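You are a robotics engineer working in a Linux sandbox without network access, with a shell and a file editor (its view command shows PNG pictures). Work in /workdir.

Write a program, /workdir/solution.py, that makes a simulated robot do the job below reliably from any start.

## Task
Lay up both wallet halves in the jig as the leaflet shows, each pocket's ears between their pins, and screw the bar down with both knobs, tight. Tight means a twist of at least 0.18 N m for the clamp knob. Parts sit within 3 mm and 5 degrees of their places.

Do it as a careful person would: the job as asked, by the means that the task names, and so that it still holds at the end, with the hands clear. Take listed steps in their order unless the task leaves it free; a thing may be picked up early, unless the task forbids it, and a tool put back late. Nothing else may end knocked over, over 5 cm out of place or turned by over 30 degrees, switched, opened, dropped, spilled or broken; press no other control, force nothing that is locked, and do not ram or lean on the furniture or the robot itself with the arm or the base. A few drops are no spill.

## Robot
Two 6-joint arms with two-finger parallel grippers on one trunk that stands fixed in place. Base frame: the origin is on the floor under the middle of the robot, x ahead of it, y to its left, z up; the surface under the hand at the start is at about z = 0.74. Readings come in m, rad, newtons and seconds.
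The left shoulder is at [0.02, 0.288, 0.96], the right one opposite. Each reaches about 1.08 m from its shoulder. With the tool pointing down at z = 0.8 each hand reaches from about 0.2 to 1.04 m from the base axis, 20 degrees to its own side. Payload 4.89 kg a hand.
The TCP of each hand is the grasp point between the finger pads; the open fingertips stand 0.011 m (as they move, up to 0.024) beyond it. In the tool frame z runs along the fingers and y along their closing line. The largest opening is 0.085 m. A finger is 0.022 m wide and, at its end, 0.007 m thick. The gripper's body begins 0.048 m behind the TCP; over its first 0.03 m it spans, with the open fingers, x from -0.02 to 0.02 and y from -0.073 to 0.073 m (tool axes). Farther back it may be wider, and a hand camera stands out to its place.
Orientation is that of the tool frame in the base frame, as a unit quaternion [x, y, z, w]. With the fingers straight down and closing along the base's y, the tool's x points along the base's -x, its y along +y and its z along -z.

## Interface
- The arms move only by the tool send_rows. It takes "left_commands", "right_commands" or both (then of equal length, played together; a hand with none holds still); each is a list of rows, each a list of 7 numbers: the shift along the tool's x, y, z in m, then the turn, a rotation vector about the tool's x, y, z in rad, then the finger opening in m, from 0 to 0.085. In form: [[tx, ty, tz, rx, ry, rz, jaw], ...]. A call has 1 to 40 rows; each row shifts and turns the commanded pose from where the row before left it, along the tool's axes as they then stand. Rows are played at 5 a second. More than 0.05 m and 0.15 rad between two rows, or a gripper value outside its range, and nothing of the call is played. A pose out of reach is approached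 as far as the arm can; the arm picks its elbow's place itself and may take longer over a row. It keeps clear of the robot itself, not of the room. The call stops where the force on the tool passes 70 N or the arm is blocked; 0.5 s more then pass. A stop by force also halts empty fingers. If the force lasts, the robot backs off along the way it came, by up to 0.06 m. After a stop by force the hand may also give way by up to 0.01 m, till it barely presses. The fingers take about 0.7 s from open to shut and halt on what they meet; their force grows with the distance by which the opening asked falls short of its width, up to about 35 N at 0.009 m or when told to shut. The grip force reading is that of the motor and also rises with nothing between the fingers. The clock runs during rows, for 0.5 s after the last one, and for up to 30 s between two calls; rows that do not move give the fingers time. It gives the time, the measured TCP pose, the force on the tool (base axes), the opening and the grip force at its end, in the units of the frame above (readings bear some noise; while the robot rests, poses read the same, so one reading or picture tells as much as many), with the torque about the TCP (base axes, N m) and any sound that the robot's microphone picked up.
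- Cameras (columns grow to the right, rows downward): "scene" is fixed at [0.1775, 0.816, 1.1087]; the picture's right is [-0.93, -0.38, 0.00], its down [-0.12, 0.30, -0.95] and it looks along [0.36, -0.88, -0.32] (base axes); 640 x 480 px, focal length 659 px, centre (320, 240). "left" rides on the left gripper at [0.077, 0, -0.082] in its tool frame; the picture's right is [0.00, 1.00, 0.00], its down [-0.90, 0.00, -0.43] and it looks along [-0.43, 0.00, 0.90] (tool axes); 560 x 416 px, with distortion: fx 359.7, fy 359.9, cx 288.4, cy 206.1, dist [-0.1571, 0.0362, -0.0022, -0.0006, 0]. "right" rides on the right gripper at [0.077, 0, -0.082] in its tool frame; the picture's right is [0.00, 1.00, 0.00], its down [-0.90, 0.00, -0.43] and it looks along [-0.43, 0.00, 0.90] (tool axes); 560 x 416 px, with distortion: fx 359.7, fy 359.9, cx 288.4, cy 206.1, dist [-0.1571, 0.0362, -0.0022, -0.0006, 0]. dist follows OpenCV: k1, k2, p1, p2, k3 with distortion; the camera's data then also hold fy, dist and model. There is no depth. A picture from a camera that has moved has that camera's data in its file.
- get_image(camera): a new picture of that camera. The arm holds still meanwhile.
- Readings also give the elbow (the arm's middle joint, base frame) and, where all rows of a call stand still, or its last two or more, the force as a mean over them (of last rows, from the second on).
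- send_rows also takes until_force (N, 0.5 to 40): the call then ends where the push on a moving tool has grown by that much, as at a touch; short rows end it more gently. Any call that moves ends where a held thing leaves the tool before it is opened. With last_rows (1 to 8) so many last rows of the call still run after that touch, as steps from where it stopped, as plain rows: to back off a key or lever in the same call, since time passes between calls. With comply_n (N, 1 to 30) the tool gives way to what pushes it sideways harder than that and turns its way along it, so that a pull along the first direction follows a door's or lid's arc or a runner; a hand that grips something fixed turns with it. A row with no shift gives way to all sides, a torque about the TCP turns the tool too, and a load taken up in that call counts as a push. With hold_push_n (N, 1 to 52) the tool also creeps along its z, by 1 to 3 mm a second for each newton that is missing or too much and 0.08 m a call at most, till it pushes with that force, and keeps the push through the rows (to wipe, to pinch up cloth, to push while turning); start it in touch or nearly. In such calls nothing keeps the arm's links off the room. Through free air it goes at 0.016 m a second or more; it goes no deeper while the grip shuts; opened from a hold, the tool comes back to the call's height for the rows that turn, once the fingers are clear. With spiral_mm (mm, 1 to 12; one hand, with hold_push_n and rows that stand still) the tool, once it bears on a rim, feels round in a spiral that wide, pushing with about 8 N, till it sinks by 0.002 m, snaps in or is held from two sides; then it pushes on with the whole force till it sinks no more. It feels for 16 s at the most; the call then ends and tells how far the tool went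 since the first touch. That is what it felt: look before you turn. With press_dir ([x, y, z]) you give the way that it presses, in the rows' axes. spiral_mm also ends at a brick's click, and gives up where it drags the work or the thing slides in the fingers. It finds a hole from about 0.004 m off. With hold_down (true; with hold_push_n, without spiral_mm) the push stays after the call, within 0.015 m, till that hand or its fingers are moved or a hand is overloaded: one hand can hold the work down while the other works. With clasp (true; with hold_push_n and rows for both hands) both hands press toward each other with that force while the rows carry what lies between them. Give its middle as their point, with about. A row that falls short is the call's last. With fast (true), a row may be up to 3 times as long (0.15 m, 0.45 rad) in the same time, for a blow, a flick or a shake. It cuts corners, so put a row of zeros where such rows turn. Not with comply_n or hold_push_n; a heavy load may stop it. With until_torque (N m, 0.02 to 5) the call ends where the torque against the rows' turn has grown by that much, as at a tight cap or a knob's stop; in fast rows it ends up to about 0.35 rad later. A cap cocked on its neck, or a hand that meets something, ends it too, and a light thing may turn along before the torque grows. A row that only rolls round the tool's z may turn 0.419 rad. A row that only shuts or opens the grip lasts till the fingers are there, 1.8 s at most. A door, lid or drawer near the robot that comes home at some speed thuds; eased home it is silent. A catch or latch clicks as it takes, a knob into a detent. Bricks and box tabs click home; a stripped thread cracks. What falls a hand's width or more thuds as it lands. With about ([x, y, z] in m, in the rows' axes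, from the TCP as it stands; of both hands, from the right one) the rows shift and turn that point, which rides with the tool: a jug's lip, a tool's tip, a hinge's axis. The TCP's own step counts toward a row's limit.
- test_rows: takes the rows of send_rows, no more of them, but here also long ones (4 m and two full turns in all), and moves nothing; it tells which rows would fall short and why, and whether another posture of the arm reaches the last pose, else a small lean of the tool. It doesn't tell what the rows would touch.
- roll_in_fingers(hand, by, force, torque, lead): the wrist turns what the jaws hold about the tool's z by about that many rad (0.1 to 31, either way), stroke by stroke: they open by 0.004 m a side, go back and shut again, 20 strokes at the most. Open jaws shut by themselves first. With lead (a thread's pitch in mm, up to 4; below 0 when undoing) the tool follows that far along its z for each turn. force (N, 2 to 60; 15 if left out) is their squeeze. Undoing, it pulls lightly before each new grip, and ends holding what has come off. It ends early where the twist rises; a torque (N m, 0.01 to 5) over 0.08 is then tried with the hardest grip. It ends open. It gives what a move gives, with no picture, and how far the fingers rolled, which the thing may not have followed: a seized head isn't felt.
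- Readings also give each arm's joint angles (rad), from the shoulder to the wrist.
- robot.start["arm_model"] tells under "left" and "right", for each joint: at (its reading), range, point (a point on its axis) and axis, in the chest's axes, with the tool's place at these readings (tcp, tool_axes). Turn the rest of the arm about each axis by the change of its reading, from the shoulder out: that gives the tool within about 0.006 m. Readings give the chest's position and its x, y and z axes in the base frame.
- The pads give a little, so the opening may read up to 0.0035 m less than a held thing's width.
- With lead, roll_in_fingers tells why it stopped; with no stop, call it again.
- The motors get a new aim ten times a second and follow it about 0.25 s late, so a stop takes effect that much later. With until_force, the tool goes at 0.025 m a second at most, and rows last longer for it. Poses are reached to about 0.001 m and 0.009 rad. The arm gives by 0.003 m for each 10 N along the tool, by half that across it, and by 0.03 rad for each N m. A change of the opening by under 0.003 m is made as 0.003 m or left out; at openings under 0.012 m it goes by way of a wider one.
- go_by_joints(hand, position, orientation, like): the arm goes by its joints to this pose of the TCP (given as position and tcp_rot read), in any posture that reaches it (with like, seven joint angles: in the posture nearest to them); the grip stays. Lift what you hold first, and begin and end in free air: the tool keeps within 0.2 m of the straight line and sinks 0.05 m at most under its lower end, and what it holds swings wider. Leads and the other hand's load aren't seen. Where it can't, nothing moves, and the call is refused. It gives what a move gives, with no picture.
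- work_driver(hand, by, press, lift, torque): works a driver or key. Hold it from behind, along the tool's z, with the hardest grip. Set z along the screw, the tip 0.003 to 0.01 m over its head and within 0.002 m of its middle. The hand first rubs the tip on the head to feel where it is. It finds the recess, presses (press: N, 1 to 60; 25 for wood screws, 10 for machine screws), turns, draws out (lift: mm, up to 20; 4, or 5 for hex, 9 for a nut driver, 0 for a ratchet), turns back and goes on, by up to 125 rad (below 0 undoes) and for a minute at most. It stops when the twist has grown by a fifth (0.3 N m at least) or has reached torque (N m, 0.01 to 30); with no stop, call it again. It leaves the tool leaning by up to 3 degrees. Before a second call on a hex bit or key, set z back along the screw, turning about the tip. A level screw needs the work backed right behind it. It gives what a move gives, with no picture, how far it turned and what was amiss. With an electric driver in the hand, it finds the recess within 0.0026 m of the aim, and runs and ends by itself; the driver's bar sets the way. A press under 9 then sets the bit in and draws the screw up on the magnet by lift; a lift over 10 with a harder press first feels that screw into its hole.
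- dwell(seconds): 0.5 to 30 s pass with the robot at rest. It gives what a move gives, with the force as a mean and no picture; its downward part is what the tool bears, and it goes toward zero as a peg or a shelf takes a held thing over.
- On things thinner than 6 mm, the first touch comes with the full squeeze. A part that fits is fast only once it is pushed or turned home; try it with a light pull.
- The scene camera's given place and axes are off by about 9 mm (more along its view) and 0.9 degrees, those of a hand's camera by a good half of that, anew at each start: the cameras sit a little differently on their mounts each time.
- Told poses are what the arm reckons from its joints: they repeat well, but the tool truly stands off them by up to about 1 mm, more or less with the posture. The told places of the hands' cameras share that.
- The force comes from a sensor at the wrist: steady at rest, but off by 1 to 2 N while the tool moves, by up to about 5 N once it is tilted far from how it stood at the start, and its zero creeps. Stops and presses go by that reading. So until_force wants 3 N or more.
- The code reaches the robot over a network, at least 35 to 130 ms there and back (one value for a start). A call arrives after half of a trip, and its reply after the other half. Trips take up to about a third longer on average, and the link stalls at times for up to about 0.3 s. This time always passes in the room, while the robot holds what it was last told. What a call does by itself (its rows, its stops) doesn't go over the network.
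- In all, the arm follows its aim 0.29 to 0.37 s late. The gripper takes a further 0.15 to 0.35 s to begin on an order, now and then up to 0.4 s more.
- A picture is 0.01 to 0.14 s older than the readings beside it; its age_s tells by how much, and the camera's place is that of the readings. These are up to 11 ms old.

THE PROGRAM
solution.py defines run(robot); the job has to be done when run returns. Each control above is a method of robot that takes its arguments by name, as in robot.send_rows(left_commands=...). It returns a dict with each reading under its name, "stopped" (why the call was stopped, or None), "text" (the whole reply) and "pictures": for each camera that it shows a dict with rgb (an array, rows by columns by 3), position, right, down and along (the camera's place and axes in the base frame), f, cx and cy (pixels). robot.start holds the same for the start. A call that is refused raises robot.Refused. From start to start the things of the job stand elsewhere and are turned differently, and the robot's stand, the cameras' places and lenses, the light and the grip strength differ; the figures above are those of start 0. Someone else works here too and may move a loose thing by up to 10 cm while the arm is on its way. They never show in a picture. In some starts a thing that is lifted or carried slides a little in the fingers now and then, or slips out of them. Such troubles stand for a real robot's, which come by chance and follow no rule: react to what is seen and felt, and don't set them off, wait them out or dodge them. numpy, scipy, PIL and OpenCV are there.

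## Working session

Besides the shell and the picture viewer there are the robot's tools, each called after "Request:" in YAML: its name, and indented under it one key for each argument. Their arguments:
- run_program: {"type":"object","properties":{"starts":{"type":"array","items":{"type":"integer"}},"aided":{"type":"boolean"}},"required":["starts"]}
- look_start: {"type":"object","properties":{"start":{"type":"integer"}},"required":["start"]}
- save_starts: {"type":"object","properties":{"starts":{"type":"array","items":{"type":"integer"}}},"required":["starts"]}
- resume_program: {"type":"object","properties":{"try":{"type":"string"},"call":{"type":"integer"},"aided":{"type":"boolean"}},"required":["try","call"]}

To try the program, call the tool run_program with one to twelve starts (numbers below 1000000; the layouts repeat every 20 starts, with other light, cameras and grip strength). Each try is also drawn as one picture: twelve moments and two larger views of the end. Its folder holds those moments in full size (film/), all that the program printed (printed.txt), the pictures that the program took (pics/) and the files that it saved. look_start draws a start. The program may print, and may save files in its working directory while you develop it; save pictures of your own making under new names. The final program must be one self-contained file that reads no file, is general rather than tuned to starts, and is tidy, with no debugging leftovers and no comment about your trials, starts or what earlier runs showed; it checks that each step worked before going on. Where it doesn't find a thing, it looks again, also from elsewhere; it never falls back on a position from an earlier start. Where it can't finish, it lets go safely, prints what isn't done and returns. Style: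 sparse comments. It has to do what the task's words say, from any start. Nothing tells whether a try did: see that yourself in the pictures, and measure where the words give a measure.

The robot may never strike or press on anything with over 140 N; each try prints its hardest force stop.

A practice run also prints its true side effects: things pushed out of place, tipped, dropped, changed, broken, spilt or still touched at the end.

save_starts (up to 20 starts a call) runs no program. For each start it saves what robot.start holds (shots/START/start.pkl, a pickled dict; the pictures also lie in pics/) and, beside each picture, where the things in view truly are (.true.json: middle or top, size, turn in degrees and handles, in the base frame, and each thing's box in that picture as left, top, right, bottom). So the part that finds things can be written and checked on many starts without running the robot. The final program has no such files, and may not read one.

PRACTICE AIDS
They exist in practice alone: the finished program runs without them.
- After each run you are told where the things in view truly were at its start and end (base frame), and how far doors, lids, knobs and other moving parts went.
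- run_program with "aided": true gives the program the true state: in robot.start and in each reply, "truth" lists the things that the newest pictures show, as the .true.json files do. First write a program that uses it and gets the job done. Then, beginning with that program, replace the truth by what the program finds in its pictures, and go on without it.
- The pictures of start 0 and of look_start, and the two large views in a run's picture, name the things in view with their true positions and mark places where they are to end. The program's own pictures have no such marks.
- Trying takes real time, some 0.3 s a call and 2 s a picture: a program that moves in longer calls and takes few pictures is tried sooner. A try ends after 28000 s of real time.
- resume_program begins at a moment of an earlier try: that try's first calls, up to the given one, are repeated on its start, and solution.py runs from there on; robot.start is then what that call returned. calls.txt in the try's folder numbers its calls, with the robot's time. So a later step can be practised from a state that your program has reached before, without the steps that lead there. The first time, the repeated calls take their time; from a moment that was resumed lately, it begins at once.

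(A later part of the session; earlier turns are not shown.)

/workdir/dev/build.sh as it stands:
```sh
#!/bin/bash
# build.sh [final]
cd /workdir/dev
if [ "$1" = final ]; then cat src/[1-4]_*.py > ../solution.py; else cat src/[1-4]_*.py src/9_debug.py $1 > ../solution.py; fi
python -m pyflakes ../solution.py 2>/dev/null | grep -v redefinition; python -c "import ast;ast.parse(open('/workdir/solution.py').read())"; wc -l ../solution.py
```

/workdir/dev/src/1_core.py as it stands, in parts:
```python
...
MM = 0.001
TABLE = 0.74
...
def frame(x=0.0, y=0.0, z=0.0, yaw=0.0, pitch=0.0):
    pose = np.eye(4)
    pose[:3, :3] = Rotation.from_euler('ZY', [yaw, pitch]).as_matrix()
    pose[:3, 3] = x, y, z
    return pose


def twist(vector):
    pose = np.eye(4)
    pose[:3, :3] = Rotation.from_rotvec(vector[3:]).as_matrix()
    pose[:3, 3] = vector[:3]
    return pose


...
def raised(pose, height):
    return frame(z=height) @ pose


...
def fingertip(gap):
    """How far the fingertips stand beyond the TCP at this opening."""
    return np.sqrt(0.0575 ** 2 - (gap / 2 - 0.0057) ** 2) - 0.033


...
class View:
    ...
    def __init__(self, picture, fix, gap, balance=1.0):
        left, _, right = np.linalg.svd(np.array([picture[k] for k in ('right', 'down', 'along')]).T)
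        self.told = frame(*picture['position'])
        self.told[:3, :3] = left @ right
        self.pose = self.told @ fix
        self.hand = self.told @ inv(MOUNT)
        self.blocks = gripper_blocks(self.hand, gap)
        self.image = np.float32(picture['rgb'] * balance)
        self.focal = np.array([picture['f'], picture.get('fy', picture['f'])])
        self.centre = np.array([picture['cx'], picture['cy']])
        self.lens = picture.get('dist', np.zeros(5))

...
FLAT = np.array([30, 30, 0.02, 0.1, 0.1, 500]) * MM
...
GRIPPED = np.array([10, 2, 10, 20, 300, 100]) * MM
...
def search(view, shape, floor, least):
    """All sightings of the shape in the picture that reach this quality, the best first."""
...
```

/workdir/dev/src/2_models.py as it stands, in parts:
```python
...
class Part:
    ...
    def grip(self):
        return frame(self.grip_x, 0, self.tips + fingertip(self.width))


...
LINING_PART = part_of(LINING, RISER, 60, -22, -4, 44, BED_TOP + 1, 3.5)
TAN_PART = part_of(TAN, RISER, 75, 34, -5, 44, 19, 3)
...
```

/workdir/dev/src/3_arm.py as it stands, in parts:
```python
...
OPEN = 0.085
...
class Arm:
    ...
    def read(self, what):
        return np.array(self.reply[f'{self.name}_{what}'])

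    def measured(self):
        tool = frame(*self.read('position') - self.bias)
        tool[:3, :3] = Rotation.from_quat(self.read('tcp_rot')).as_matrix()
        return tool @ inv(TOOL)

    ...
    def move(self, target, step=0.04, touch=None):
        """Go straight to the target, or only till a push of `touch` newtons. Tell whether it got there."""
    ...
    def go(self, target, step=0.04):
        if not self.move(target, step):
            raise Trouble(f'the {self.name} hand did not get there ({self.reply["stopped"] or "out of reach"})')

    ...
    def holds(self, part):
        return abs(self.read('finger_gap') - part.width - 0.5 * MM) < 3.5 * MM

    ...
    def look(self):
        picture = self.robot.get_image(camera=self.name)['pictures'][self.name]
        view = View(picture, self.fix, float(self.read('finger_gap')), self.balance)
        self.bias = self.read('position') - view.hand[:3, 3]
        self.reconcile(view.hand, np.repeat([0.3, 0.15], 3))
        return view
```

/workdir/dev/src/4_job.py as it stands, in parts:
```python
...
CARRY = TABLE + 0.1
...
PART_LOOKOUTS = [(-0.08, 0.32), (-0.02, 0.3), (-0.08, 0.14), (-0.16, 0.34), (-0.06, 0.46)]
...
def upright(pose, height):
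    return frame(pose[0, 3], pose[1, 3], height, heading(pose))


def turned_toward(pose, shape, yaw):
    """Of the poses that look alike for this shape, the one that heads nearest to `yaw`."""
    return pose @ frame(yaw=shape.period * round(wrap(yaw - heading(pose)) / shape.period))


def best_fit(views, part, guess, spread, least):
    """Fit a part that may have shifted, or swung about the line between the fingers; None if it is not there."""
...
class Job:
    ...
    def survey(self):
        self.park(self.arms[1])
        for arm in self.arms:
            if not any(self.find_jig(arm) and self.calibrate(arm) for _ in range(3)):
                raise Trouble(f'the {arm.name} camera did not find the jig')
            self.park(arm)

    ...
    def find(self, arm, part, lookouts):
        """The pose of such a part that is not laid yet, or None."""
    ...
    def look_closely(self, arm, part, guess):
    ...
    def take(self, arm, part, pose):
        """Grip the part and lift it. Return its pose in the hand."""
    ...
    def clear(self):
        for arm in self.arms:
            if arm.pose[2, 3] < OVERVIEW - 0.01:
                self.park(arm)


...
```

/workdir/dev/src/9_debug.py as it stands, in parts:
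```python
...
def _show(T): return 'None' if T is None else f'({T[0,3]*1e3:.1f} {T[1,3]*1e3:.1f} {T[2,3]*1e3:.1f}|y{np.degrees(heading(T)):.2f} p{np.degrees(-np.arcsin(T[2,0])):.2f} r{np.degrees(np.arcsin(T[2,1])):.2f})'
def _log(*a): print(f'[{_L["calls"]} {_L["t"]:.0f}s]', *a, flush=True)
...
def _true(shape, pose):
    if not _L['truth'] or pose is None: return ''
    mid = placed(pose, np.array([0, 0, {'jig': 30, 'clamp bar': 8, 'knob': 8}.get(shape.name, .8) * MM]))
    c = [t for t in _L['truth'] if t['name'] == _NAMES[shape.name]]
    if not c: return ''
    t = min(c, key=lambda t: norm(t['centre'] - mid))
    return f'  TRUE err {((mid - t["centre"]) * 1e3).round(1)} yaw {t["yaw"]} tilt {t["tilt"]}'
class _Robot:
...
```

View /workdir/dev/all_left.png

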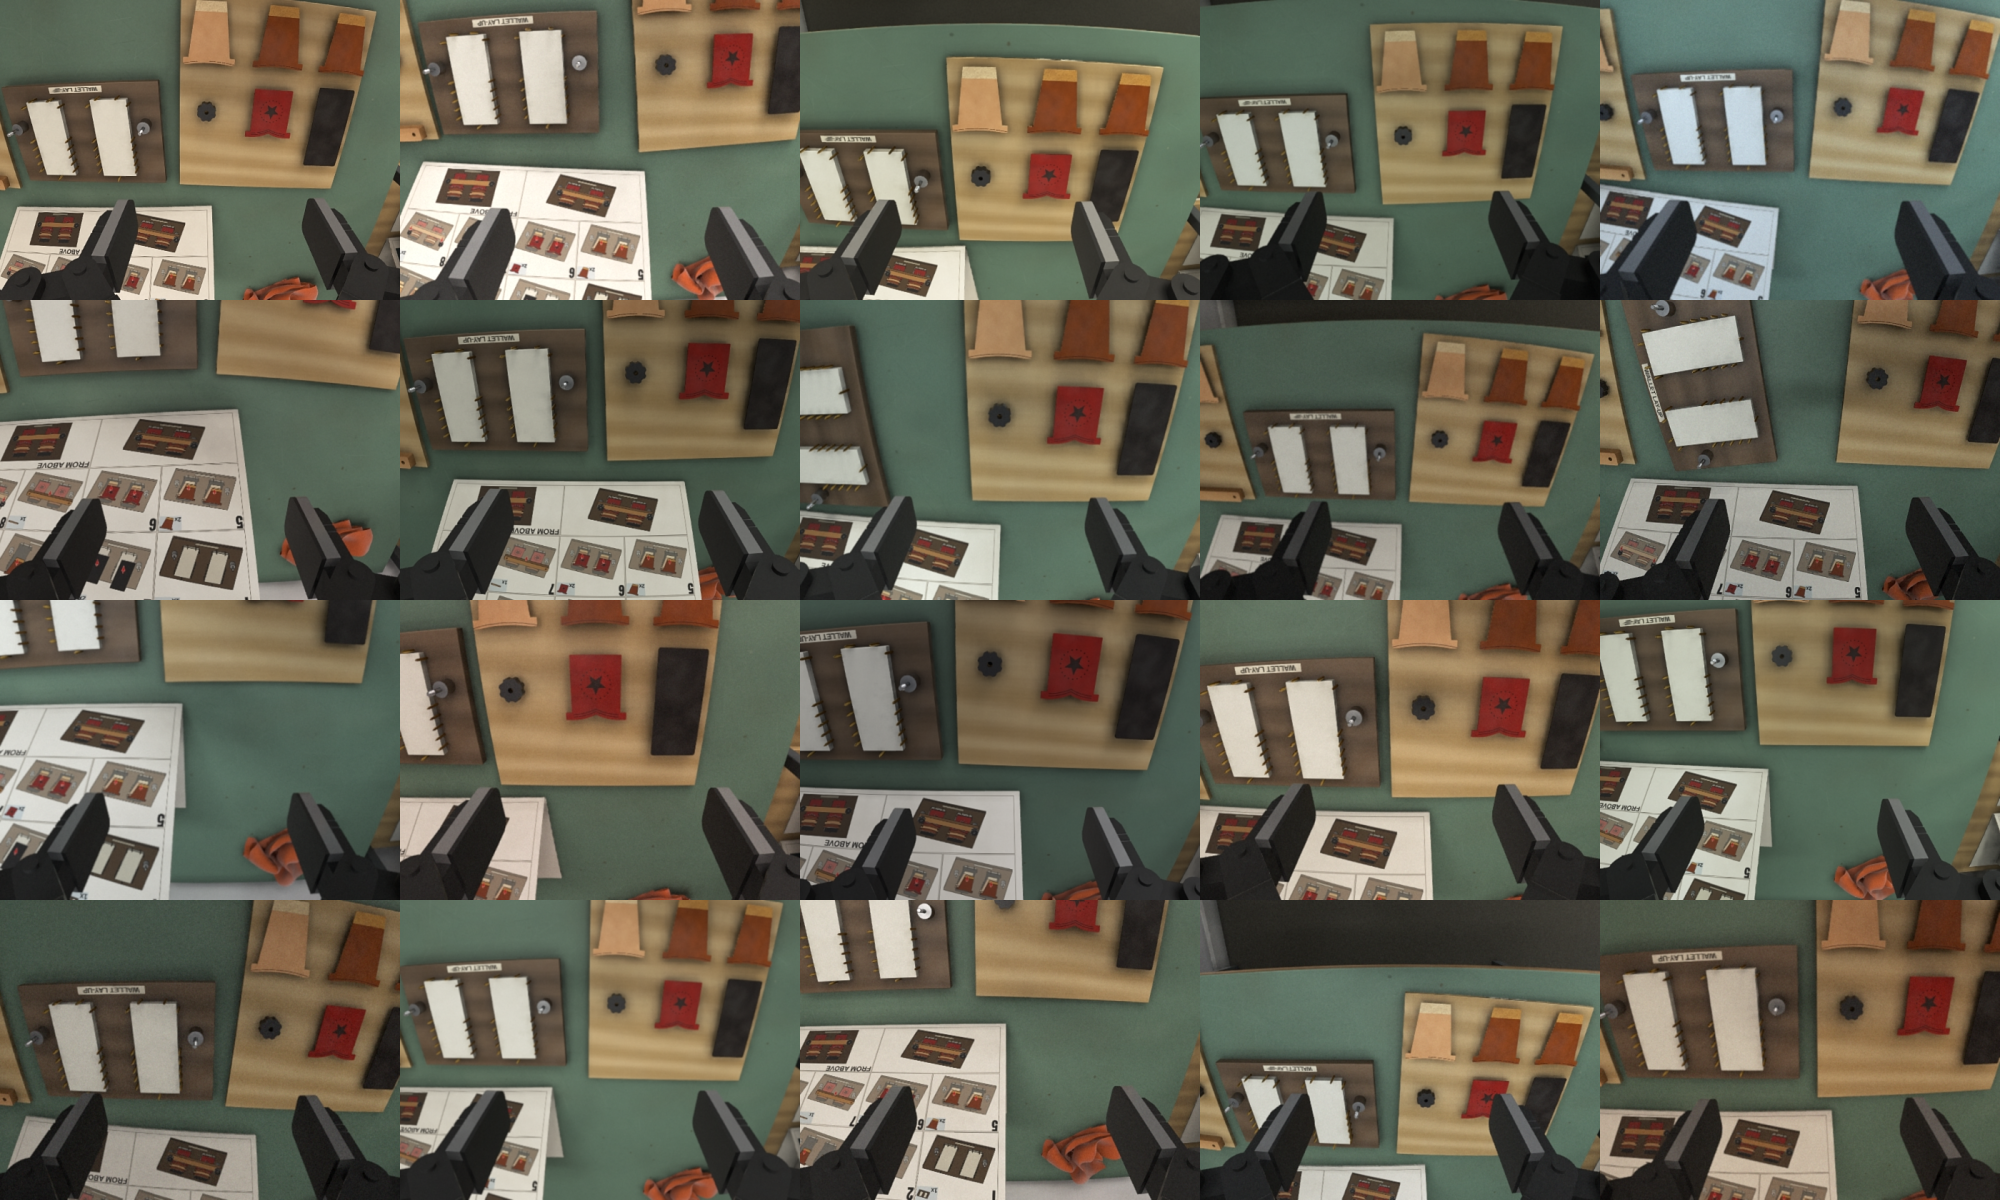

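```bash
cd /workdir; cat > dev/x4.py <<'E'

def run(robot):
    np.set_printoptions(suppress=True, linewidth=200, precision=4)
    robot = _Robot(robot)
    job = Job(robot); job.survey()
    arm = job.arms[0]
    for n, part in enumerate((TAN_PART, LINING_PART)):
        pose = job.find(arm, part, PART_LOOKOUTS)
        hold = job.take(arm, part, pose)
        spot = frame(job.jig[0, 3] - 0.2, job.jig[1, 3] + 0.06 - 0.1 * n, CARRY, 0)
        arm.move(spot @ inv(hold), 0.025)
        arm.grip(0.085)
        arm.move(raised(arm.pose, 0.03))
        for variant in ('touch', 'touch1', 'push', 'back', 'touchwide'):
            arm.jaw = min(OPEN, part.width + 10 * MM)
            arm.move(raised(upright(spot, TABLE) @ part.grip, 80 * MM))
            view = arm.look()
            s = search(view, part.shape, TABLE, 0.7)
            _log('SEARCH', [(_show(f.pose), f.quality) for f in s], _true(part.shape, spot))
            if not s: break
            pose = turned_toward(s[0].pose, part.shape, 0)
            pose = upright(pose, TABLE)
            arm.jaw = min(OPEN, part.width + (10 if variant == 'touchwide' else 4) * MM)
            hand = pose @ frame(part.grip_x, 0, fingertip(arm.jaw))
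            arm.go(raised(hand, 20 * MM), 0.02)
            pose, view = job.look_closely(arm, part, pose)
            hand = pose @ frame(part.grip_x, 0, fingertip(arm.jaw))
            arm.go(raised(hand, 5 * MM), 0.004)
            _log('before', arm.read('position'), arm.read('force'), arm.read('finger_gap'))
            arm.move(raised(hand, -4 * MM), 1 * MM, touch=3)
            _log('touched', arm.read('position'), arm.read('force'), arm.read('finger_gap'), 'want', hand[2, 3])
            arm.pose = arm.measured()
            if variant == 'touch1': arm.move(raised(arm.pose, 1.2 * MM))
            if variant == 'back': arm.move(raised(arm.pose, 2 * MM))
            if variant == 'push': arm.move(raised(arm.pose, -1.2 * MM))
            arm.grip(part.width - 9 * MM)
            _log('gripped', variant, arm.read('position'), arm.read('force'), arm.read('finger_gap'), arm.read('gripper_force'))
            arm.move(raised(arm.pose, 30 * MM), 0.008)
            _log('lifted', arm.read('position'), arm.read('force'), arm.read('finger_gap'), arm.holds(part))
            if arm.holds(part):
                view = arm.look()
                p = best_fit([view], part, raised(pose, 30 * MM), GRIPPED, 0.5)
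                arm.move(frame(0, 0.05, 0.05) @ arm.pose, 0.025); arm.move(frame(0, -0.05, -0.05) @ arm.pose, 0.025)
                view = arm.look()
                p = best_fit([view], part, raised(pose, 30 * MM), GRIPPED, 0.5)
                arm.move(raised(arm.pose, -25 * MM), 0.008)
            arm.grip(0.085)
            spot = upright(pose, CARRY)
    job.clear()
E
dev/build.sh x4.py
```

```text
985 ../solution.py
```

Request:
run_program:
  starts: [42]
  aided: true

```text
start 42: the program ran to its end; ended at 212 s after 106 calls; force stops 0; side effects: none; picture: runs/019_start42/film.png
truly, at the start (base frame, m): wallet jig middle [0.725, 0.02, 0.77], turned -90.0 degrees; black lining middle [0.726, 0.421, 0.759], turned -91.0 degrees; tan skived pocket middle [0.591, 0.321, 0.759], turned -91.0 degrees; natural skived pocket middle [0.589, 0.219, 0.759], turned -91.0 degrees; tan skived pocket middle [0.592, 0.423, 0.759], turned -91.0 degrees; red tooled pocket middle [0.704, 0.319, 0.759], turned -91.0 degrees; black lining middle [0.719, -0.408, 0.759], turned -89.0 degrees; tan skived pocket middle [0.585, -0.412, 0.759], turned -89.0 degrees; natural skived pocket middle [0.58, -0.208, 0.759], turned -89.0 degrees; tan skived pocket middle [0.583, -0.31, 0.759], turned -89.0 degrees; red tooled pocket middle [0.697, -0.307, 0.759], turned -89.0 degrees; clamp bar middle [0.823, -0.304, 0.757], turned -89.0 degrees; clamp knob middle [0.703, 0.217, 0.757], turned -91.0 degrees; clamp knob middle [0.694, -0.205, 0.757], turned -89.0 degrees; parts board middle [0.692, 0.319, 0.749], turned -91.0 degrees; parts board middle [0.685, -0.307, 0.749], turned -89.0 degrees
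truly, at the end (base frame, m): wallet jig middle [0.725, 0.02, 0.77], turned -90.0 degrees; black lining middle [0.524, -0.021, 0.741], turned -94.0 degrees; tan skived pocket middle [0.591, 0.321, 0.759], turned -91.0 degrees; natural skived pocket middle [0.589, 0.219, 0.759], turned -91.0 degrees; tan skived pocket middle [0.516, 0.066, 0.741], turned -99.0 degrees; red tooled pocket middle [0.704, 0.319, 0.759], turned -91.0 degrees; black lining middle [0.719, -0.408, 0.759], turned -89.0 degrees; tan skived pocket middle [0.585, -0.412, 0.759], turned -89.0 degrees; natural skived pocket middle [0.58, -0.208, 0.759], turned -89.0 degrees; tan skived pocket middle [0.583, -0.31, 0.759], turned -89.0 degrees; red tooled pocket middle [0.697, -0.307, 0.759], turned -89.0 degrees; clamp bar middle [0.823, -0.304, 0.757], turned -89.0 degrees; clamp knob middle [0.703, 0.217, 0.757], turned -91.0 degrees; clamp knob middle [0.694, -0.205, 0.757], turned -89.0 degrees; parts board middle [0.685, -0.307, 0.749], turned -89.0 degrees; parts board middle [0.692, 0.319, 0.749], turned -91.0 degrees
-1.6 -0.6] yaw -96.0 tilt 0
[75 150s] before [0.5502 0.0686 0.7587] [-0.9  0.5  0.5] 0.0792
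[76 153s]   ROBOT send_rows ["stopped in row 10 (left hand): the force on the tool changed by as much as was asked; the commanded pose now lies on the row's line, as far along as the tool got"] [0.5503, 0.0685, 0.7534] [0.2, 0.3, 1.1] 0.0792
[76 153s] touched [0.5503 0.0685 0.7534] [0.2 0.3 1.1] 0.0792 want 0.7535110349146543
[78 156s] gripped back [0.5512 0.0685 0.759 ] [-0.9  1.8  8.6] 0.0636 3.5
[79 157s]   ROBOT send_rows ['stopped in row 4 (left hand): the held thing left the tool; the commanded pose is now the measured one'] [0.5497, 0.0689, 0.7741] [-0.2, 0.0, -0.4] 0.0655
[79 157s] lifted [0.5497 0.0689 0.7741] [-0.2  0.  -0.4] 0.0655 False
[82 160s] SEARCH [('(516.7 68.2 740.0|y-7.40 p0.00 r-0.00)', np.float64(1.0)), ('(516.7 68.2 740.0|y-7.40 p0.00 r-0.00)', np.float64(1.0)), ('(516.7 68.2 740.0|y-7.40 p0.00 r-0.00)', np.float64(1.0))]   TRUE err [ 1.   0.4 99.8] yaw -97.0 tilt 0
[84 163s]   fit look_closely (516.9 68.3 739.8|y-7.38 p0.36 r0.04) q1.00/115 inhand (-33.1 -0.0 -31.3|y0.14 p0.45 r0.33)   TRUE err [ 0.9 -1.7 -0.4] yaw -97.0 tilt 0
[85 165s] before [0.5495 0.0654 0.7566] [0.  0.3 0.7] 0.0853
[86 167s]   ROBOT send_rows ["stopped in row 9 (left hand): the force on the tool changed by as much as was asked; the commanded pose now lies on the row's line, as far along as the tool got"] [0.5492, 0.0655, 0.751] [-0.1, 0.0, 0.8] 0.0853
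[86 167s] touched [0.5492 0.0655 0.751 ] [-0.1  0.   0.8] 0.0853 want 0.7511769065154761
[87 170s]   ROBOT send_rows ['stopped in row 1 (left hand): the held thing left the tool; the commanded pose is now the measured one'] [0.5506, 0.0639, 0.7583] [-0.5, 1.8, 3.3] 0.0668
[87 170s] gripped touchwide [0.5506 0.0639 0.7583] [-0.5  1.8  3.3] 0.0668 3.1
[88 172s] lifted [0.55   0.0645 0.7867] [-0.4  0.5  0.6] 0.0655 False
[92 180s] FIND left lining (727.9 418.5 758.0|y-0.87 p0.00 r-0.00) q1.00/130   TRUE err [ 1.9 -2.5 -0.2] yaw -91.0 tilt 0
[94 185s]   fit look_closely (727.9 418.4 757.6|y-0.98 p-0.07 r0.16) q0.98/128 inhand (20.0 0.8 -61.3|y-0.45 p0.51 r-0.02)   TRUE err [ 1.9 -2.6 -0.6] yaw -91.0 tilt 0
[97 189s]   fit look_closely (728.1 418.8 757.9|y-0.97 p-0.07 r0.37) q0.94/76 inhand (22.0 0.1 -15.8|y0.08 p0.08 r0.39)   TRUE err [ 2.1 -2.2 -0.3] yaw -91.0 tilt 0
[101 202s]   ROBOT send_rows ['heard: thud'] [0.5001, -0.0189, 0.8546] [0.0, 0.5, 0.0] 0.0853
[104 205s] SEARCH []   TRUE err [-0.8  0.9 99.8] yaw -94.0 tilt 0
```

```bash
cd /workdir; cut -c1-230 runs/019_start42/printed.txt | tail -n +5
```

```text
[31 76s] FIND left tan pocket (593.7 420.5 758.0|y-0.96 p0.00 r-0.00) q1.00/114   TRUE err [ 1.7 -2.5 -0.2] yaw -91.0 tilt 0
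[33 82s]   fit look_closely (593.9 421.1 757.7|y-0.97 p0.32 r-0.05) q1.00/111 inhand (-33.7 0.7 -55.3|y-0.01 p0.20 r-0.01)   TRUE err [ 1.9 -1.9 -0.5] yaw -91.0 tilt 0
[36 86s]   fit look_closely (593.9 421.1 757.4|y-1.01 p0.11 r0.04) q1.00/111 inhand (-33.9 0.1 -10.4|y-0.05 p-0.01 r0.08)   TRUE err [ 1.9 -1.9 -0.8] yaw -91.0 tilt 0
[43 100s] SEARCH [('(518.2 78.8 740.0|y-0.07 p0.00 r-0.00)', np.float64(0.9583333333333334)), ('(518.2 78.8 740.0|y-0.07 p0.00 r-0.00)', np.float64(0.9583333333333334)), ('(518.2 78.8 740.0|y-0.07 p0.00 r-0.00)', np.float64(0.9583
[45 103s]   fit look_closely (518.4 78.8 739.7|y-0.03 p0.44 r-0.15) q1.00/115 inhand (-34.0 0.1 -33.8|y-0.07 p0.50 r-0.01)   TRUE err [ 1.4 -2.2 -0.5] yaw -90.0 tilt 0
[46 105s] before [0.5509 0.0798 0.7591] [0.  0.2 0.7] 0.0792
[47 108s]   ROBOT send_rows ["stopped in row 10 (left hand): the force on the tool changed by as much as was asked; the commanded pose now lies on the row's line, as far along as the tool got"] [0.5515, 0.0796, 0.7533] [0.1, 0.8, 
[47 108s] touched [0.5515 0.0796 0.7533] [0.1 0.8 1.2] 0.0792 want 0.7535115294587336
[48 110s]   ROBOT send_rows ['stopped in row 1 (left hand): the held thing left the tool; the commanded pose is now the measured one'] [0.5518, 0.0799, 0.7596] [-0.3, 0.5, 2.8] 0.0636
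[48 110s] gripped touch [0.5518 0.0799 0.7596] [-0.3  0.5  2.8] 0.0636 0.2
[49 112s] lifted [0.5516 0.0803 0.7889] [-0.5  0.5 -0.1] 0.0664 False
[52 114s] SEARCH [('(517.9 76.3 740.0|y-1.28 p0.00 r0.00)', np.float64(0.9940476190476192)), ('(517.9 76.3 740.0|y-1.28 p0.00 r0.00)', np.float64(0.9940476190476192)), ('(517.9 76.3 740.0|y-1.28 p0.00 r0.00)', np.float64(0.9940476
[54 117s]   fit look_closely (518.2 76.2 739.7|y-1.27 p0.39 r0.13) q1.00/115 inhand (-34.7 -0.0 -33.6|y-0.20 p0.70 r0.09)   TRUE err [ 1.2 -1.8 -0.5] yaw -91.0 tilt 0
[55 120s] before [0.5512 0.0766 0.7586] [0.3 0.5 0.2] 0.0792
[56 122s]   ROBOT send_rows ["stopped in row 10 (left hand): the force on the tool changed by as much as was asked; the commanded pose now lies on the row's line, as far along as the tool got"] [0.5513, 0.0765, 0.7532] [-0.1, 0.2,
[56 122s] touched [0.5513 0.0765 0.7532] [-0.1  0.2  1.2] 0.0792 want 0.7535110247208152
[58 125s] gripped touch1 [0.5523 0.0764 0.759 ] [ 1.  2. 11.] 0.0632 5.6
[59 126s]   ROBOT send_rows ['stopped in row 4 (left hand): the held thing left the tool; the commanded pose is now the measured one'] [0.5509, 0.0766, 0.7732] [-0.7, 0.2, 0.3] 0.0659
[59 126s] lifted [0.5509 0.0766 0.7732] [-0.7  0.2  0.3] 0.0659 False
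[62 129s] SEARCH [('(517.3 73.6 740.0|y-4.46 p0.00 r-0.00)', np.float64(1.0)), ('(517.3 73.6 740.0|y-4.46 p0.00 r-0.00)', np.float64(1.0)), ('(517.3 73.6 740.0|y-4.46 p0.00 r-0.00)', np.float64(1.0))]   TRUE err [ 2.1  0.2 99.8] y
[64 132s]   fit look_closely (517.2 73.7 739.6|y-4.50 p0.41 r0.05) q1.00/115 inhand (-33.8 -0.2 -33.7|y0.22 p0.36 r0.14)   TRUE err [ 1.2 -2.3 -0.6] yaw -94.0 tilt 0
[65 134s] before [0.5496 0.0721 0.7592] [-0.6  0.3  0. ] 0.0792
[66 137s]   ROBOT send_rows ["stopped in row 10 (left hand): the force on the tool changed by as much as was asked; the commanded pose now lies on the row's line, as far along as the tool got"] [0.5497, 0.0719, 0.7534] [0.1, 0.2, 
[66 137s] touched [0.5497 0.0719 0.7534] [0.1 0.2 1.1] 0.0792 want 0.7535106846700763
[68 140s]   ROBOT send_rows ['stopped in row 1 (left hand): the held thing left the tool; the commanded pose is now the measured one'] [0.5503, 0.0723, 0.7583] [0.0, 1.2, 3.4] 0.0659
[68 140s] gripped push [0.5503 0.0723 0.7583] [0.  1.2 3.4] 0.0659 0.9
[69 142s] lifted [0.5505 0.0724 0.7874] [-0.6  0.4 -0.2] 0.0655 False
[72 145s] SEARCH [('(516.8 70.1 740.0|y-5.66 p0.00 r0.00)', np.float64(0.9940476190476192)), ('(516.8 70.1 740.0|y-5.66 p0.00 r0.00)', np.float64(0.988095238095238)), ('(516.8 70.1 740.0|y-5.66 p0.00 r0.00)', np.float64(0.98809523
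[74 148s]   fit look_closely (517.1 70.4 739.6|y-5.68 p0.45 r0.04) q1.00/114 inhand (-34.6 -0.7 -33.5|y-0.16 p0.93 r0.19)   TRUE err [ 1.1 -1.6 -0.6] yaw -96.0 tilt 0
[75 150s] before [0.5502 0.0686 0.7587] [-0.9  0.5  0.5] 0.0792
[76 153s]   ROBOT send_rows ["stopped in row 10 (left hand): the force on the tool changed by as much as was asked; the commanded pose now lies on the row's line, as far along as the tool got"] [0.5503, 0.0685, 0.7534] [0.2, 0.3, 
[76 153s] touched [0.5503 0.0685 0.7534] [0.2 0.3 1.1] 0.0792 want 0.7535110349146543
[78 156s] gripped back [0.5512 0.0685 0.759 ] [-0.9  1.8  8.6] 0.0636 3.5
[79 157s]   ROBOT send_rows ['stopped in row 4 (left hand): the held thing left the tool; the commanded pose is now the measured one'] [0.5497, 0.0689, 0.7741] [-0.2, 0.0, -0.4] 0.0655
[79 157s] lifted [0.5497 0.0689 0.7741] [-0.2  0.  -0.4] 0.0655 False
[82 160s] SEARCH [('(516.7 68.2 740.0|y-7.40 p0.00 r-0.00)', np.float64(1.0)), ('(516.7 68.2 740.0|y-7.40 p0.00 r-0.00)', np.float64(1.0)), ('(516.7 68.2 740.0|y-7.40 p0.00 r-0.00)', np.float64(1.0))]   TRUE err [ 1.   0.4 99.8] y
[84 163s]   fit look_closely (516.9 68.3 739.8|y-7.38 p0.36 r0.04) q1.00/115 inhand (-33.1 -0.0 -31.3|y0.14 p0.45 r0.33)   TRUE err [ 0.9 -1.7 -0.4] yaw -97.0 tilt 0
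[85 165s] before [0.5495 0.0654 0.7566] [0.  0.3 0.7] 0.0853
[86 167s]   ROBOT send_rows ["stopped in row 9 (left hand): the force on the tool changed by as much as was asked; the commanded pose now lies on the row's line, as far along as the tool got"] [0.5492, 0.0655, 0.751] [-0.1, 0.0, 0
[86 167s] touched [0.5492 0.0655 0.751 ] [-0.1  0.   0.8] 0.0853 want 0.7511769065154761
[87 170s]   ROBOT send_rows ['stopped in row 1 (left hand): the held thing left the tool; the commanded pose is now the measured one'] [0.5506, 0.0639, 0.7583] [-0.5, 1.8, 3.3] 0.0668
[87 170s] gripped touchwide [0.5506 0.0639 0.7583] [-0.5  1.8  3.3] 0.0668 3.1
[88 172s] lifted [0.55   0.0645 0.7867] [-0.4  0.5  0.6] 0.0655 False
[92 180s] FIND left lining (727.9 418.5 758.0|y-0.87 p0.00 r-0.00) q1.00/130   TRUE err [ 1.9 -2.5 -0.2] yaw -91.0 tilt 0
[94 185s]   fit look_closely (727.9 418.4 757.6|y-0.98 p-0.07 r0.16) q0.98/128 inhand (20.0 0.8 -61.3|y-0.45 p0.51 r-0.02)   TRUE err [ 1.9 -2.6 -0.6] yaw -91.0 tilt 0
[97 189s]   fit look_closely (728.1 418.8 757.9|y-0.97 p-0.07 r0.37) q0.94/76 inhand (22.0 0.1 -15.8|y0.08 p0.08 r0.39)   TRUE err [ 2.1 -2.2 -0.3] yaw -91.0 tilt 0
[101 202s]   ROBOT send_rows ['heard: thud'] [0.5001, -0.0189, 0.8546] [0.0, 0.5, 0.0] 0.0853
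[104 205s] SEARCH []   TRUE err [-0.8  0.9 99.8] yaw -94.0 tilt 0
```

```bash
cd /workdir; grep inserted runs/018_start42/printed.txt | cut -c1-120; head -4 runs/019_start42/printed.txt; cat > dev/mk_resume.py <<'E'
"""mk_resume.py run -> prints python that restores calibration"""
import sys,re
t=open(f'/workdir/runs/{sys.argv[1]}/printed.txt').read().split('\n')
print('def _restore(job):')
for i,a in enumerate(('left','right')):
    l=[x for x in t if 'calibrated True '+a in x][-1]
    g=re.findall(r'\[([-\d\. e]+)\]',l)
    print(f'    job.arms[{i}].fix = twist(np.array({[float(x) for x in g[0].split()]}) * MM); job.arms[{i}].balance = np.array({[float(x) for x in g[1].split()]})')
m=re.search(r'\(([-\d.]+) ([-\d.]+) ([-\d.]+)\|y([-\d.]+)',l)
print(f'    job.jig = frame({m[1]} * MM, {m[2]} * MM, TABLE, np.radians({m[4]}))')
E
python dev/mk_resume.py 019_start42 > dev/r42.py; cat dev/r42.py
cat dev/r42.py > dev/x5.py; cat >> dev/x5.py <<'E'

def run(robot):
    np.set_printoptions(suppress=True, linewidth=200, precision=4)
    robot = _Robot(robot)
    job = Job(robot); _restore(job)
    arm = job.arms[0]
    for part, pose in ((LINING_PART, frame(0.525, -0.022, TABLE, -0.07)), (TAN_PART, frame(0.517, 0.065, TABLE, -0.15))):
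        for under, lift in ((1, 1.0), (2, 1.0), (3, 1), (1.5, 0), (0, 1), (5, 1)):
            arm.jaw = part.width + 4 * MM
            hand = pose @ frame(part.grip_x, 0, fingertip(arm.jaw))
            arm.go(raised(hand, 40 * MM), 0.02)
            pose, view = job.look_closely(arm, part, pose)
            hand = pose @ frame(part.grip_x, 0, fingertip(arm.jaw))
            arm.go(raised(hand, 5 * MM), 0.01)
            arm.move(raised(hand, -4 * MM), 1 * MM, touch=3)
            _log('touched', arm.read('position'), arm.read('force'), arm.read('finger_gap'), 'want', hand[2, 3])
            arm.pose = arm.measured()
            if lift: arm.move(raised(arm.pose, lift * MM))
            arm.grip(part.width - under * MM)
            _log('gripped', under, lift, arm.read('position'), arm.read('force'), arm.read('ft_torque'), arm.read('finger_gap'), arm.read('gripper_force'))
            arm.move(raised(arm.pose, 20 * MM), 0.004)
            _log('lifted', arm.read('position'), arm.read('force'), arm.read('finger_gap'), arm.read('gripper_force'))
            view = arm.look()
            p = best_fit([view], part, raised(pose, 20 * MM), GRIPPED, 0.5)
            if arm.read('gripper_force') > 3:
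                arm.move(raised(arm.pose, -15 * MM), 0.008)
            arm.grip(part.width + 4 * MM)
    job.clear()
E
dev/build.sh x5.py
```

```text
[45 102s]   inserted [0.7043 0.0751 0.788 ] [0.4 0.8 0.6] 0.0601
[67 139s]   inserted [ 0.7038 -0.0356  0.7871] [-0.1  0.1 -0.2] 0.0601
[89 178s]   inserted [0.7704 0.075  0.7802] [-0.3 -1.  -0.2] 0.0748
[111 217s]   inserted [ 0.7703 -0.0357  0.7788] [0.  0.  0.1] 0.0748
[133 253s]   inserted [0.7572 0.0752 0.7805] [ 0.  -0.4  0.9] 0.0748
[155 290s]   inserted [ 0.7557 -0.0355  0.7803] [-0.3  0.1  0.1] 0.0748
[177 327s]   inserted [0.7421 0.0757 0.7834] [ 0.3 -0.6  0.2] 0.0748
[199 364s]   inserted [ 0.7422 -0.0359  0.7813] [-0.4 -0.5  0.4] 0.0748
[221 400s]   inserted [0.7289 0.075  0.784 ] [-0.2 -0.6  0. ] 0.0748
[243 437s]   inserted [ 0.7275 -0.0354  0.7839] [-0.2  0.1 -0.1] 0.0748
[266 480s]   inserted [ 0.7021 -0.0222  0.8019] [-0.5 -0.5  1.6] 0.0239
[288 513s]   inserted [0.7023 0.1295 0.8251] [ 0.  -0.3  0.7] 0.0288
[322 749s]   inserted [ 0.7026 -0.089   0.8241] [-0.9 -0.7  0.4] 0.0288
[3 5s] JIG True (727.1 21.0 740.0|y0.52 p-0.00 r0.00) best q0.89   TRUE err [2.1 1.  0. ] yaw -90.0 tilt 0
[13 32s] calibrated True left [ 0.5 -2.2 -3.8 -1.2 -6.2  7.5] (725.9 18.2 740.0|y0.01 p0.00 r-0.00) q0.95 [0.98 0.98 1.05]   TRUE err [ 0.9 -1.8  0. ] yaw -90.0 tilt 0
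[17 42s] JIG True (718.0 19.2 740.0|y0.23 p-0.00 r0.00) best q0.96   TRUE err [-7.  -0.8  0. ] yaw -90.0 tilt 0
[27 69s] calibrated True right [ 0.8 -0.2  7.1 -5.8 -1.6  5.7] (723.2 19.9 740.0|y-0.03 p0.00 r-0.00) q0.95 [0.95 0.99 1.07]   TRUE err [-1.8 -0.1 -0. ] yaw -90.0 tilt 0
def _restore(job):
    job.arms[0].fix = twist(np.array([0.5, -2.2, -3.8, -1.2, -6.2, 7.5]) * MM); job.arms[0].balance = np.array([0.98, 0.98, 1.05])
    job.arms[1].fix = twist(np.array([0.8, -0.2, 7.1, -5.8, -1.6, 5.7]) * MM); job.arms[1].balance = np.array([0.95, 0.99, 1.07])
    job.jig = frame(723.2 * MM, 19.9 * MM, TABLE, np.radians(-0.03))
968 ../solution.py
```

Request:
resume_program:
  try: "019_start42"
  call: 104
  aided: true

```text
start 42: the program crashed; ended at 275 s after 46 calls; force stops 0; side effects: none; picture: runs/020_start42/film.png
truly, at the start (base frame, m): wallet jig middle [0.725, 0.02, 0.77], turned -90.0 degrees; black lining middle [0.726, 0.421, 0.759], turned -91.0 degrees; tan skived pocket middle [0.591, 0.321, 0.759], turned -91.0 degrees; natural skived pocket middle [0.589, 0.219, 0.759], turned -91.0 degrees; tan skived pocket middle [0.592, 0.423, 0.759], turned -91.0 degrees; red tooled pocket middle [0.704, 0.319, 0.759], turned -91.0 degrees; black lining middle [0.719, -0.408, 0.759], turned -89.0 degrees; tan skived pocket middle [0.585, -0.412, 0.759], turned -89.0 degrees; natural skived pocket middle [0.58, -0.208, 0.759], turned -89.0 degrees; tan skived pocket middle [0.583, -0.31, 0.759], turned -89.0 degrees; red tooled pocket middle [0.697, -0.307, 0.759], turned -89.0 degrees; clamp bar middle [0.823, -0.304, 0.757], turned -89.0 degrees; clamp knob middle [0.703, 0.217, 0.757], turned -91.0 degrees; clamp knob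 middle [0.694, -0.205, 0.757], turned -89.0 degrees; parts board middle [0.692, 0.319, 0.749], turned -91.0 degrees; parts board middle [0.685, -0.307, 0.749], turned -89.0 degrees
truly, at the end (base frame, m): wallet jig middle [0.725, 0.02, 0.77], turned -90.0 degrees; black lining middle [0.524, -0.023, 0.741], turned -93.0 degrees; tan skived pocket middle [0.591, 0.321, 0.759], turned -91.0 degrees; natural skived pocket middle [0.589, 0.219, 0.759], turned -91.0 degrees; tan skived pocket middle [0.516, 0.066, 0.741], turned -99.0 degrees; red tooled pocket middle [0.704, 0.319, 0.759], turned -91.0 degrees; black lining middle [0.719, -0.408, 0.759], turned -89.0 degrees; tan skived pocket middle [0.585, -0.412, 0.759], turned -89.0 degrees; natural skived pocket middle [0.58, -0.208, 0.759], turned -89.0 degrees; tan skived pocket middle [0.583, -0.31, 0.759], turned -89.0 degrees; red tooled pocket middle [0.697, -0.307, 0.759], turned -89.0 degrees; clamp bar middle [0.823, -0.304, 0.757], turned -89.0 degrees; clamp knob middle [0.703, 0.217, 0.757], turned -91.0 degrees; clamp knob middle [0.694, -0.205, 0.757], turned -89.0 degrees; parts board middle [0.685, -0.307, 0.749], turned -89.0 degrees; parts board middle [0.692, 0.319, 0.749], turned -91.0 degrees
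0.3 -0.2 -0.1] 0.0571 0.1
[26 247s]   fit run (525.4 -24.2 739.6|y-3.33 p0.08 r0.02) q0.64/69 inhand (23.3 -0.7 -38.8|y-0.07 p0.09 r0.24)   TRUE err [ 1.4 -2.2 -0.6] yaw -93.0 tilt 0
[29 250s]   fit look_closely (525.4 -24.4 739.7|y-3.30 p0.15 r0.06) q0.72/99 inhand (23.2 -0.5 -58.7|y0.47 p0.07 r-0.10)   TRUE err [ 1.4 -2.4 -0.5] yaw -93.0 tilt 0
[31 255s]   ROBOT send_rows ["stopped in row 10 (left hand): the force on the tool changed by as much as was asked; the commanded pose now lies on the row's line, as far along as the tool got"] [0.5019, -0.0218, 0.7582] [-0.3, 0.1, 0.8] 0.0645
[31 255s] touched [ 0.5019 -0.0218  0.7582] [-0.3  0.1  0.8] 0.0645 want 0.7581311395981191
[32 256s] gripped 1.5 0 [ 0.5018 -0.0223  0.7594] [-0.5 -0.3  3.3] [-0.15  0.    0.  ] 0.0588 1.7
[33 258s] lifted [ 0.5015 -0.0218  0.7778] [ 0.3  0.5 -0.4] 0.0584 0.0
[34 258s]   fit run (525.0 -24.0 739.8|y-3.25 p0.07 r-0.01) q0.65/70 inhand (22.4 -0.2 -37.6|y0.04 p0.07 r-0.14)   TRUE err [ 1.  -2.  -0.4] yaw -93.0 tilt 0
[37 261s]   fit look_closely (525.3 -24.3 739.7|y-3.23 p0.15 r0.02) q0.70/99 inhand (22.7 -0.1 -58.3|y0.07 p0.17 r-0.08)   TRUE err [ 1.3 -2.3 -0.5] yaw -93.0 tilt 0
[39 266s]   ROBOT send_rows ["stopped in row 10 (left hand): the force on the tool changed by as much as was asked; the commanded pose now lies on the row's line, as far along as the tool got"] [0.5025, -0.0222, 0.758] [-0.1, 0.2, 0.0] 0.0645
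[39 266s] touched [ 0.5025 -0.0222  0.758 ] [-0.1  0.2  0. ] 0.0645 want 0.7581311938126887
[41 269s] gripped 0 1 [ 0.5026 -0.0223  0.7591] [-0.2  0.3  0. ] [-0.03 -0.04  0.02] 0.0605 0.1
[42 271s] lifted [ 0.5025 -0.0222  0.7789] [-0.1 -0.2 -0.2] 0.0605 0.1
[43 271s]   fit run (525.3 -24.5 739.7|y-3.04 p0.07 r0.02) q0.58/67 inhand (21.9 -0.1 -38.9|y-0.24 p0.21 r0.31)   TRUE err [ 1.3 -1.5 -0.5] yaw -93.0 tilt 0
[46 275s]   fit look_closely None best q0.68 inhand None 
[46 275s] TROUBLE the lining is not where it was
Traceback (most recent call last):
  File "solution.py", line 952, in run
    pose, view = job.look_closely(arm, part, pose)
                 ~~~~~~~~~~~~~~~~^^^^^^^^^^^^^^^^^
  File "solution.py", line 683, in look_closely
    raise Trouble(f'the {part.shape.name} is not where it was')
<run_path>.Trouble: the lining is not where it was
```

```bash
cd /workdir; cut -c1-230 runs/020_start42/printed.txt | grep -v "changed by as much"
```

```text
[2 207s]   fit look_closely (525.7 -22.7 739.6|y-3.80 p0.06 r0.06) q0.70/98 inhand (21.2 -0.3 -58.6|y-0.02 p-0.10 r-0.14)   TRUE err [ 1.7 -1.7 -0.6] yaw -94.0 tilt 0
[4 211s] touched [ 0.5013 -0.0208  0.7581] [0.  0.3 0.6] 0.0645 want 0.7581307648428135
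[6 214s] gripped 1 1.0 [ 0.5015 -0.021   0.7594] [0.3 0.7 0.7] [-0.16  0.04  0.02] 0.0596 0.6
[7 216s] lifted [ 0.5018 -0.0204  0.7791] [-0.3  0.2 -0.4] 0.0592 0.0
[8 216s]   fit run (525.9 -23.4 739.7|y-3.62 p0.10 r-0.02) q0.61/67 inhand (23.3 -0.7 -39.1|y0.12 p-0.09 r-0.24)   TRUE err [ 1.9 -1.4 -0.5] yaw -94.0 tilt 0
[11 219s]   fit look_closely (525.6 -23.4 739.3|y-3.63 p0.02 r0.10) q0.71/98 inhand (21.9 -0.9 -58.2|y0.14 p0.05 r0.33)   TRUE err [ 1.6 -1.4 -0.9] yaw -94.0 tilt 0
[13 224s] touched [ 0.5022 -0.0214  0.7579] [-0.4  0.8  0.5] 0.0645 want 0.7581296473028649
[15 227s] gripped 2 1.0 [ 0.5025 -0.0213  0.7601] [-0.1  0.5  2.1] [-0.1  -0.02  0.02] 0.0584 0.2
[16 229s] lifted [ 0.5018 -0.0208  0.7791] [ 0.  -0.1  0.4] 0.0584 0.1
[17 229s]   fit run (525.7 -24.0 740.0|y-3.72 p0.07 r-0.02) q0.66/71 inhand (23.1 -0.6 -39.1|y0.06 p0.12 r0.20)   TRUE err [ 1.7 -2.  -0.2] yaw -94.0 tilt 0
[20 232s]   fit look_closely (525.3 -23.8 739.4|y-3.72 p0.12 r-0.05) q0.72/99 inhand (23.6 -0.3 -58.4|y-0.44 p0.13 r0.15)   TRUE err [ 1.3 -1.8 -0.8] yaw -94.0 tilt 0
[22 237s] touched [ 0.5012 -0.0215  0.7579] [0.1 0.4 0.5] 0.0645 want 0.7581301462344214
[24 244s] gripped 3 1 [ 0.5017 -0.0217  0.7604] [-0.3  0.   3.4] [-0.11 -0.03  0.02] 0.0575 0.8
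[25 247s] lifted [ 0.501  -0.0213  0.7787] [-0.3 -0.2 -0.1] 0.0571 0.1
[26 247s]   fit run (525.4 -24.2 739.6|y-3.33 p0.08 r0.02) q0.64/69 inhand (23.3 -0.7 -38.8|y-0.07 p0.09 r0.24)   TRUE err [ 1.4 -2.2 -0.6] yaw -93.0 tilt 0
[29 250s]   fit look_closely (525.4 -24.4 739.7|y-3.30 p0.15 r0.06) q0.72/99 inhand (23.2 -0.5 -58.7|y0.47 p0.07 r-0.10)   TRUE err [ 1.4 -2.4 -0.5] yaw -93.0 tilt 0
[31 255s] touched [ 0.5019 -0.0218  0.7582] [-0.3  0.1  0.8] 0.0645 want 0.7581311395981191
[32 256s] gripped 1.5 0 [ 0.5018 -0.0223  0.7594] [-0.5 -0.3  3.3] [-0.15  0.    0.  ] 0.0588 1.7
[33 258s] lifted [ 0.5015 -0.0218  0.7778] [ 0.3  0.5 -0.4] 0.0584 0.0
[34 258s]   fit run (525.0 -24.0 739.8|y-3.25 p0.07 r-0.01) q0.65/70 inhand (22.4 -0.2 -37.6|y0.04 p0.07 r-0.14)   TRUE err [ 1.  -2.  -0.4] yaw -93.0 tilt 0
[37 261s]   fit look_closely (525.3 -24.3 739.7|y-3.23 p0.15 r0.02) q0.70/99 inhand (22.7 -0.1 -58.3|y0.07 p0.17 r-0.08)   TRUE err [ 1.3 -2.3 -0.5] yaw -93.0 tilt 0
[39 266s] touched [ 0.5025 -0.0222  0.758 ] [-0.1  0.2  0. ] 0.0645 want 0.7581311938126887
[41 269s] gripped 0 1 [ 0.5026 -0.0223  0.7591] [-0.2  0.3  0. ] [-0.03 -0.04  0.02] 0.0605 0.1
[42 271s] lifted [ 0.5025 -0.0222  0.7789] [-0.1 -0.2 -0.2] 0.0605 0.1
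[43 271s]   fit run (525.3 -24.5 739.7|y-3.04 p0.07 r0.02) q0.58/67 inhand (21.9 -0.1 -38.9|y-0.24 p0.21 r0.31)   TRUE err [ 1.3 -1.5 -0.5] yaw -93.0 tilt 0
[46 275s]   fit look_closely None best q0.68 inhand None 
[46 275s] TROUBLE the lining is not where it was
Traceback (most recent call last):
  File "solution.py", line 952, in run
    pose, view = job.look_closely(arm, part, pose)
                 ~~~~~~~~~~~~~~~~^^^^^^^^^^^^^^^^^
  File "solution.py", line 683, in look_closely
    raise Trouble(f'the {part.shape.name} is not where it was')
<run_path>.Trouble: the lining is not where it was
```

```bash
cd /workdir; cat dev/r42.py > dev/x5.py; cat >> dev/x5.py <<'E'

def run(robot):
    np.set_printoptions(suppress=True, linewidth=200, precision=4)
    robot = _Robot(robot)
    job = Job(robot); _restore(job)
    arm = job.arms[0]
    def st(tag): _log(tag, arm.read('position'), arm.read('force'), arm.read('ft_torque'), arm.read('finger_gap'), arm.read('gripper_force'))
    for part, pose in ((LINING_PART, frame(0.525, -0.022, TABLE, -0.07)),):
        for under, press, roll in ((1.5, 2, 0), (1.5, 4, 0), (3, 3, 0), (2, 1, 1), (2, 1, -1), (2, 0, 0.5), (2, 0, -0.5)):
            arm.jaw = part.width + 4 * MM
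            R = twist(np.r_[0, 0, 0, np.radians(roll), 0, 0])
            hand = pose @ frame(part.grip_x, 0, fingertip(arm.jaw)) @ R
            arm.go(raised(hand, 40 * MM), 0.02)
            pose = upright(best_fit([arm.look()], part, pose, FLAT, 0.4), TABLE)
            hand = pose @ frame(part.grip_x, 0, 0) @ R @ frame(z=fingertip(arm.jaw))
            arm.go(raised(hand, 4 * MM), 0.01)
            st(f'--- {under} {press} {roll}')
            arm.move(raised(hand, -press * MM), 2 * MM)
            st('pressed')
            arm.grip(part.width - under * MM)
            st('gripped')
            arm.move(raised(arm.pose, 20 * MM), 0.004)
            st('lifted')
            if arm.read('gripper_force') > 2:
                p = best_fit([arm.look()], part, raised(pose, 20 * MM), GRIPPED, 0.5)
                arm.move(raised(arm.pose, -15 * MM), 0.008)
            arm.grip(part.width + 4 * MM)
    job.clear()
E
dev/build.sh x5.py
```

```text
968 ../solution.py
```

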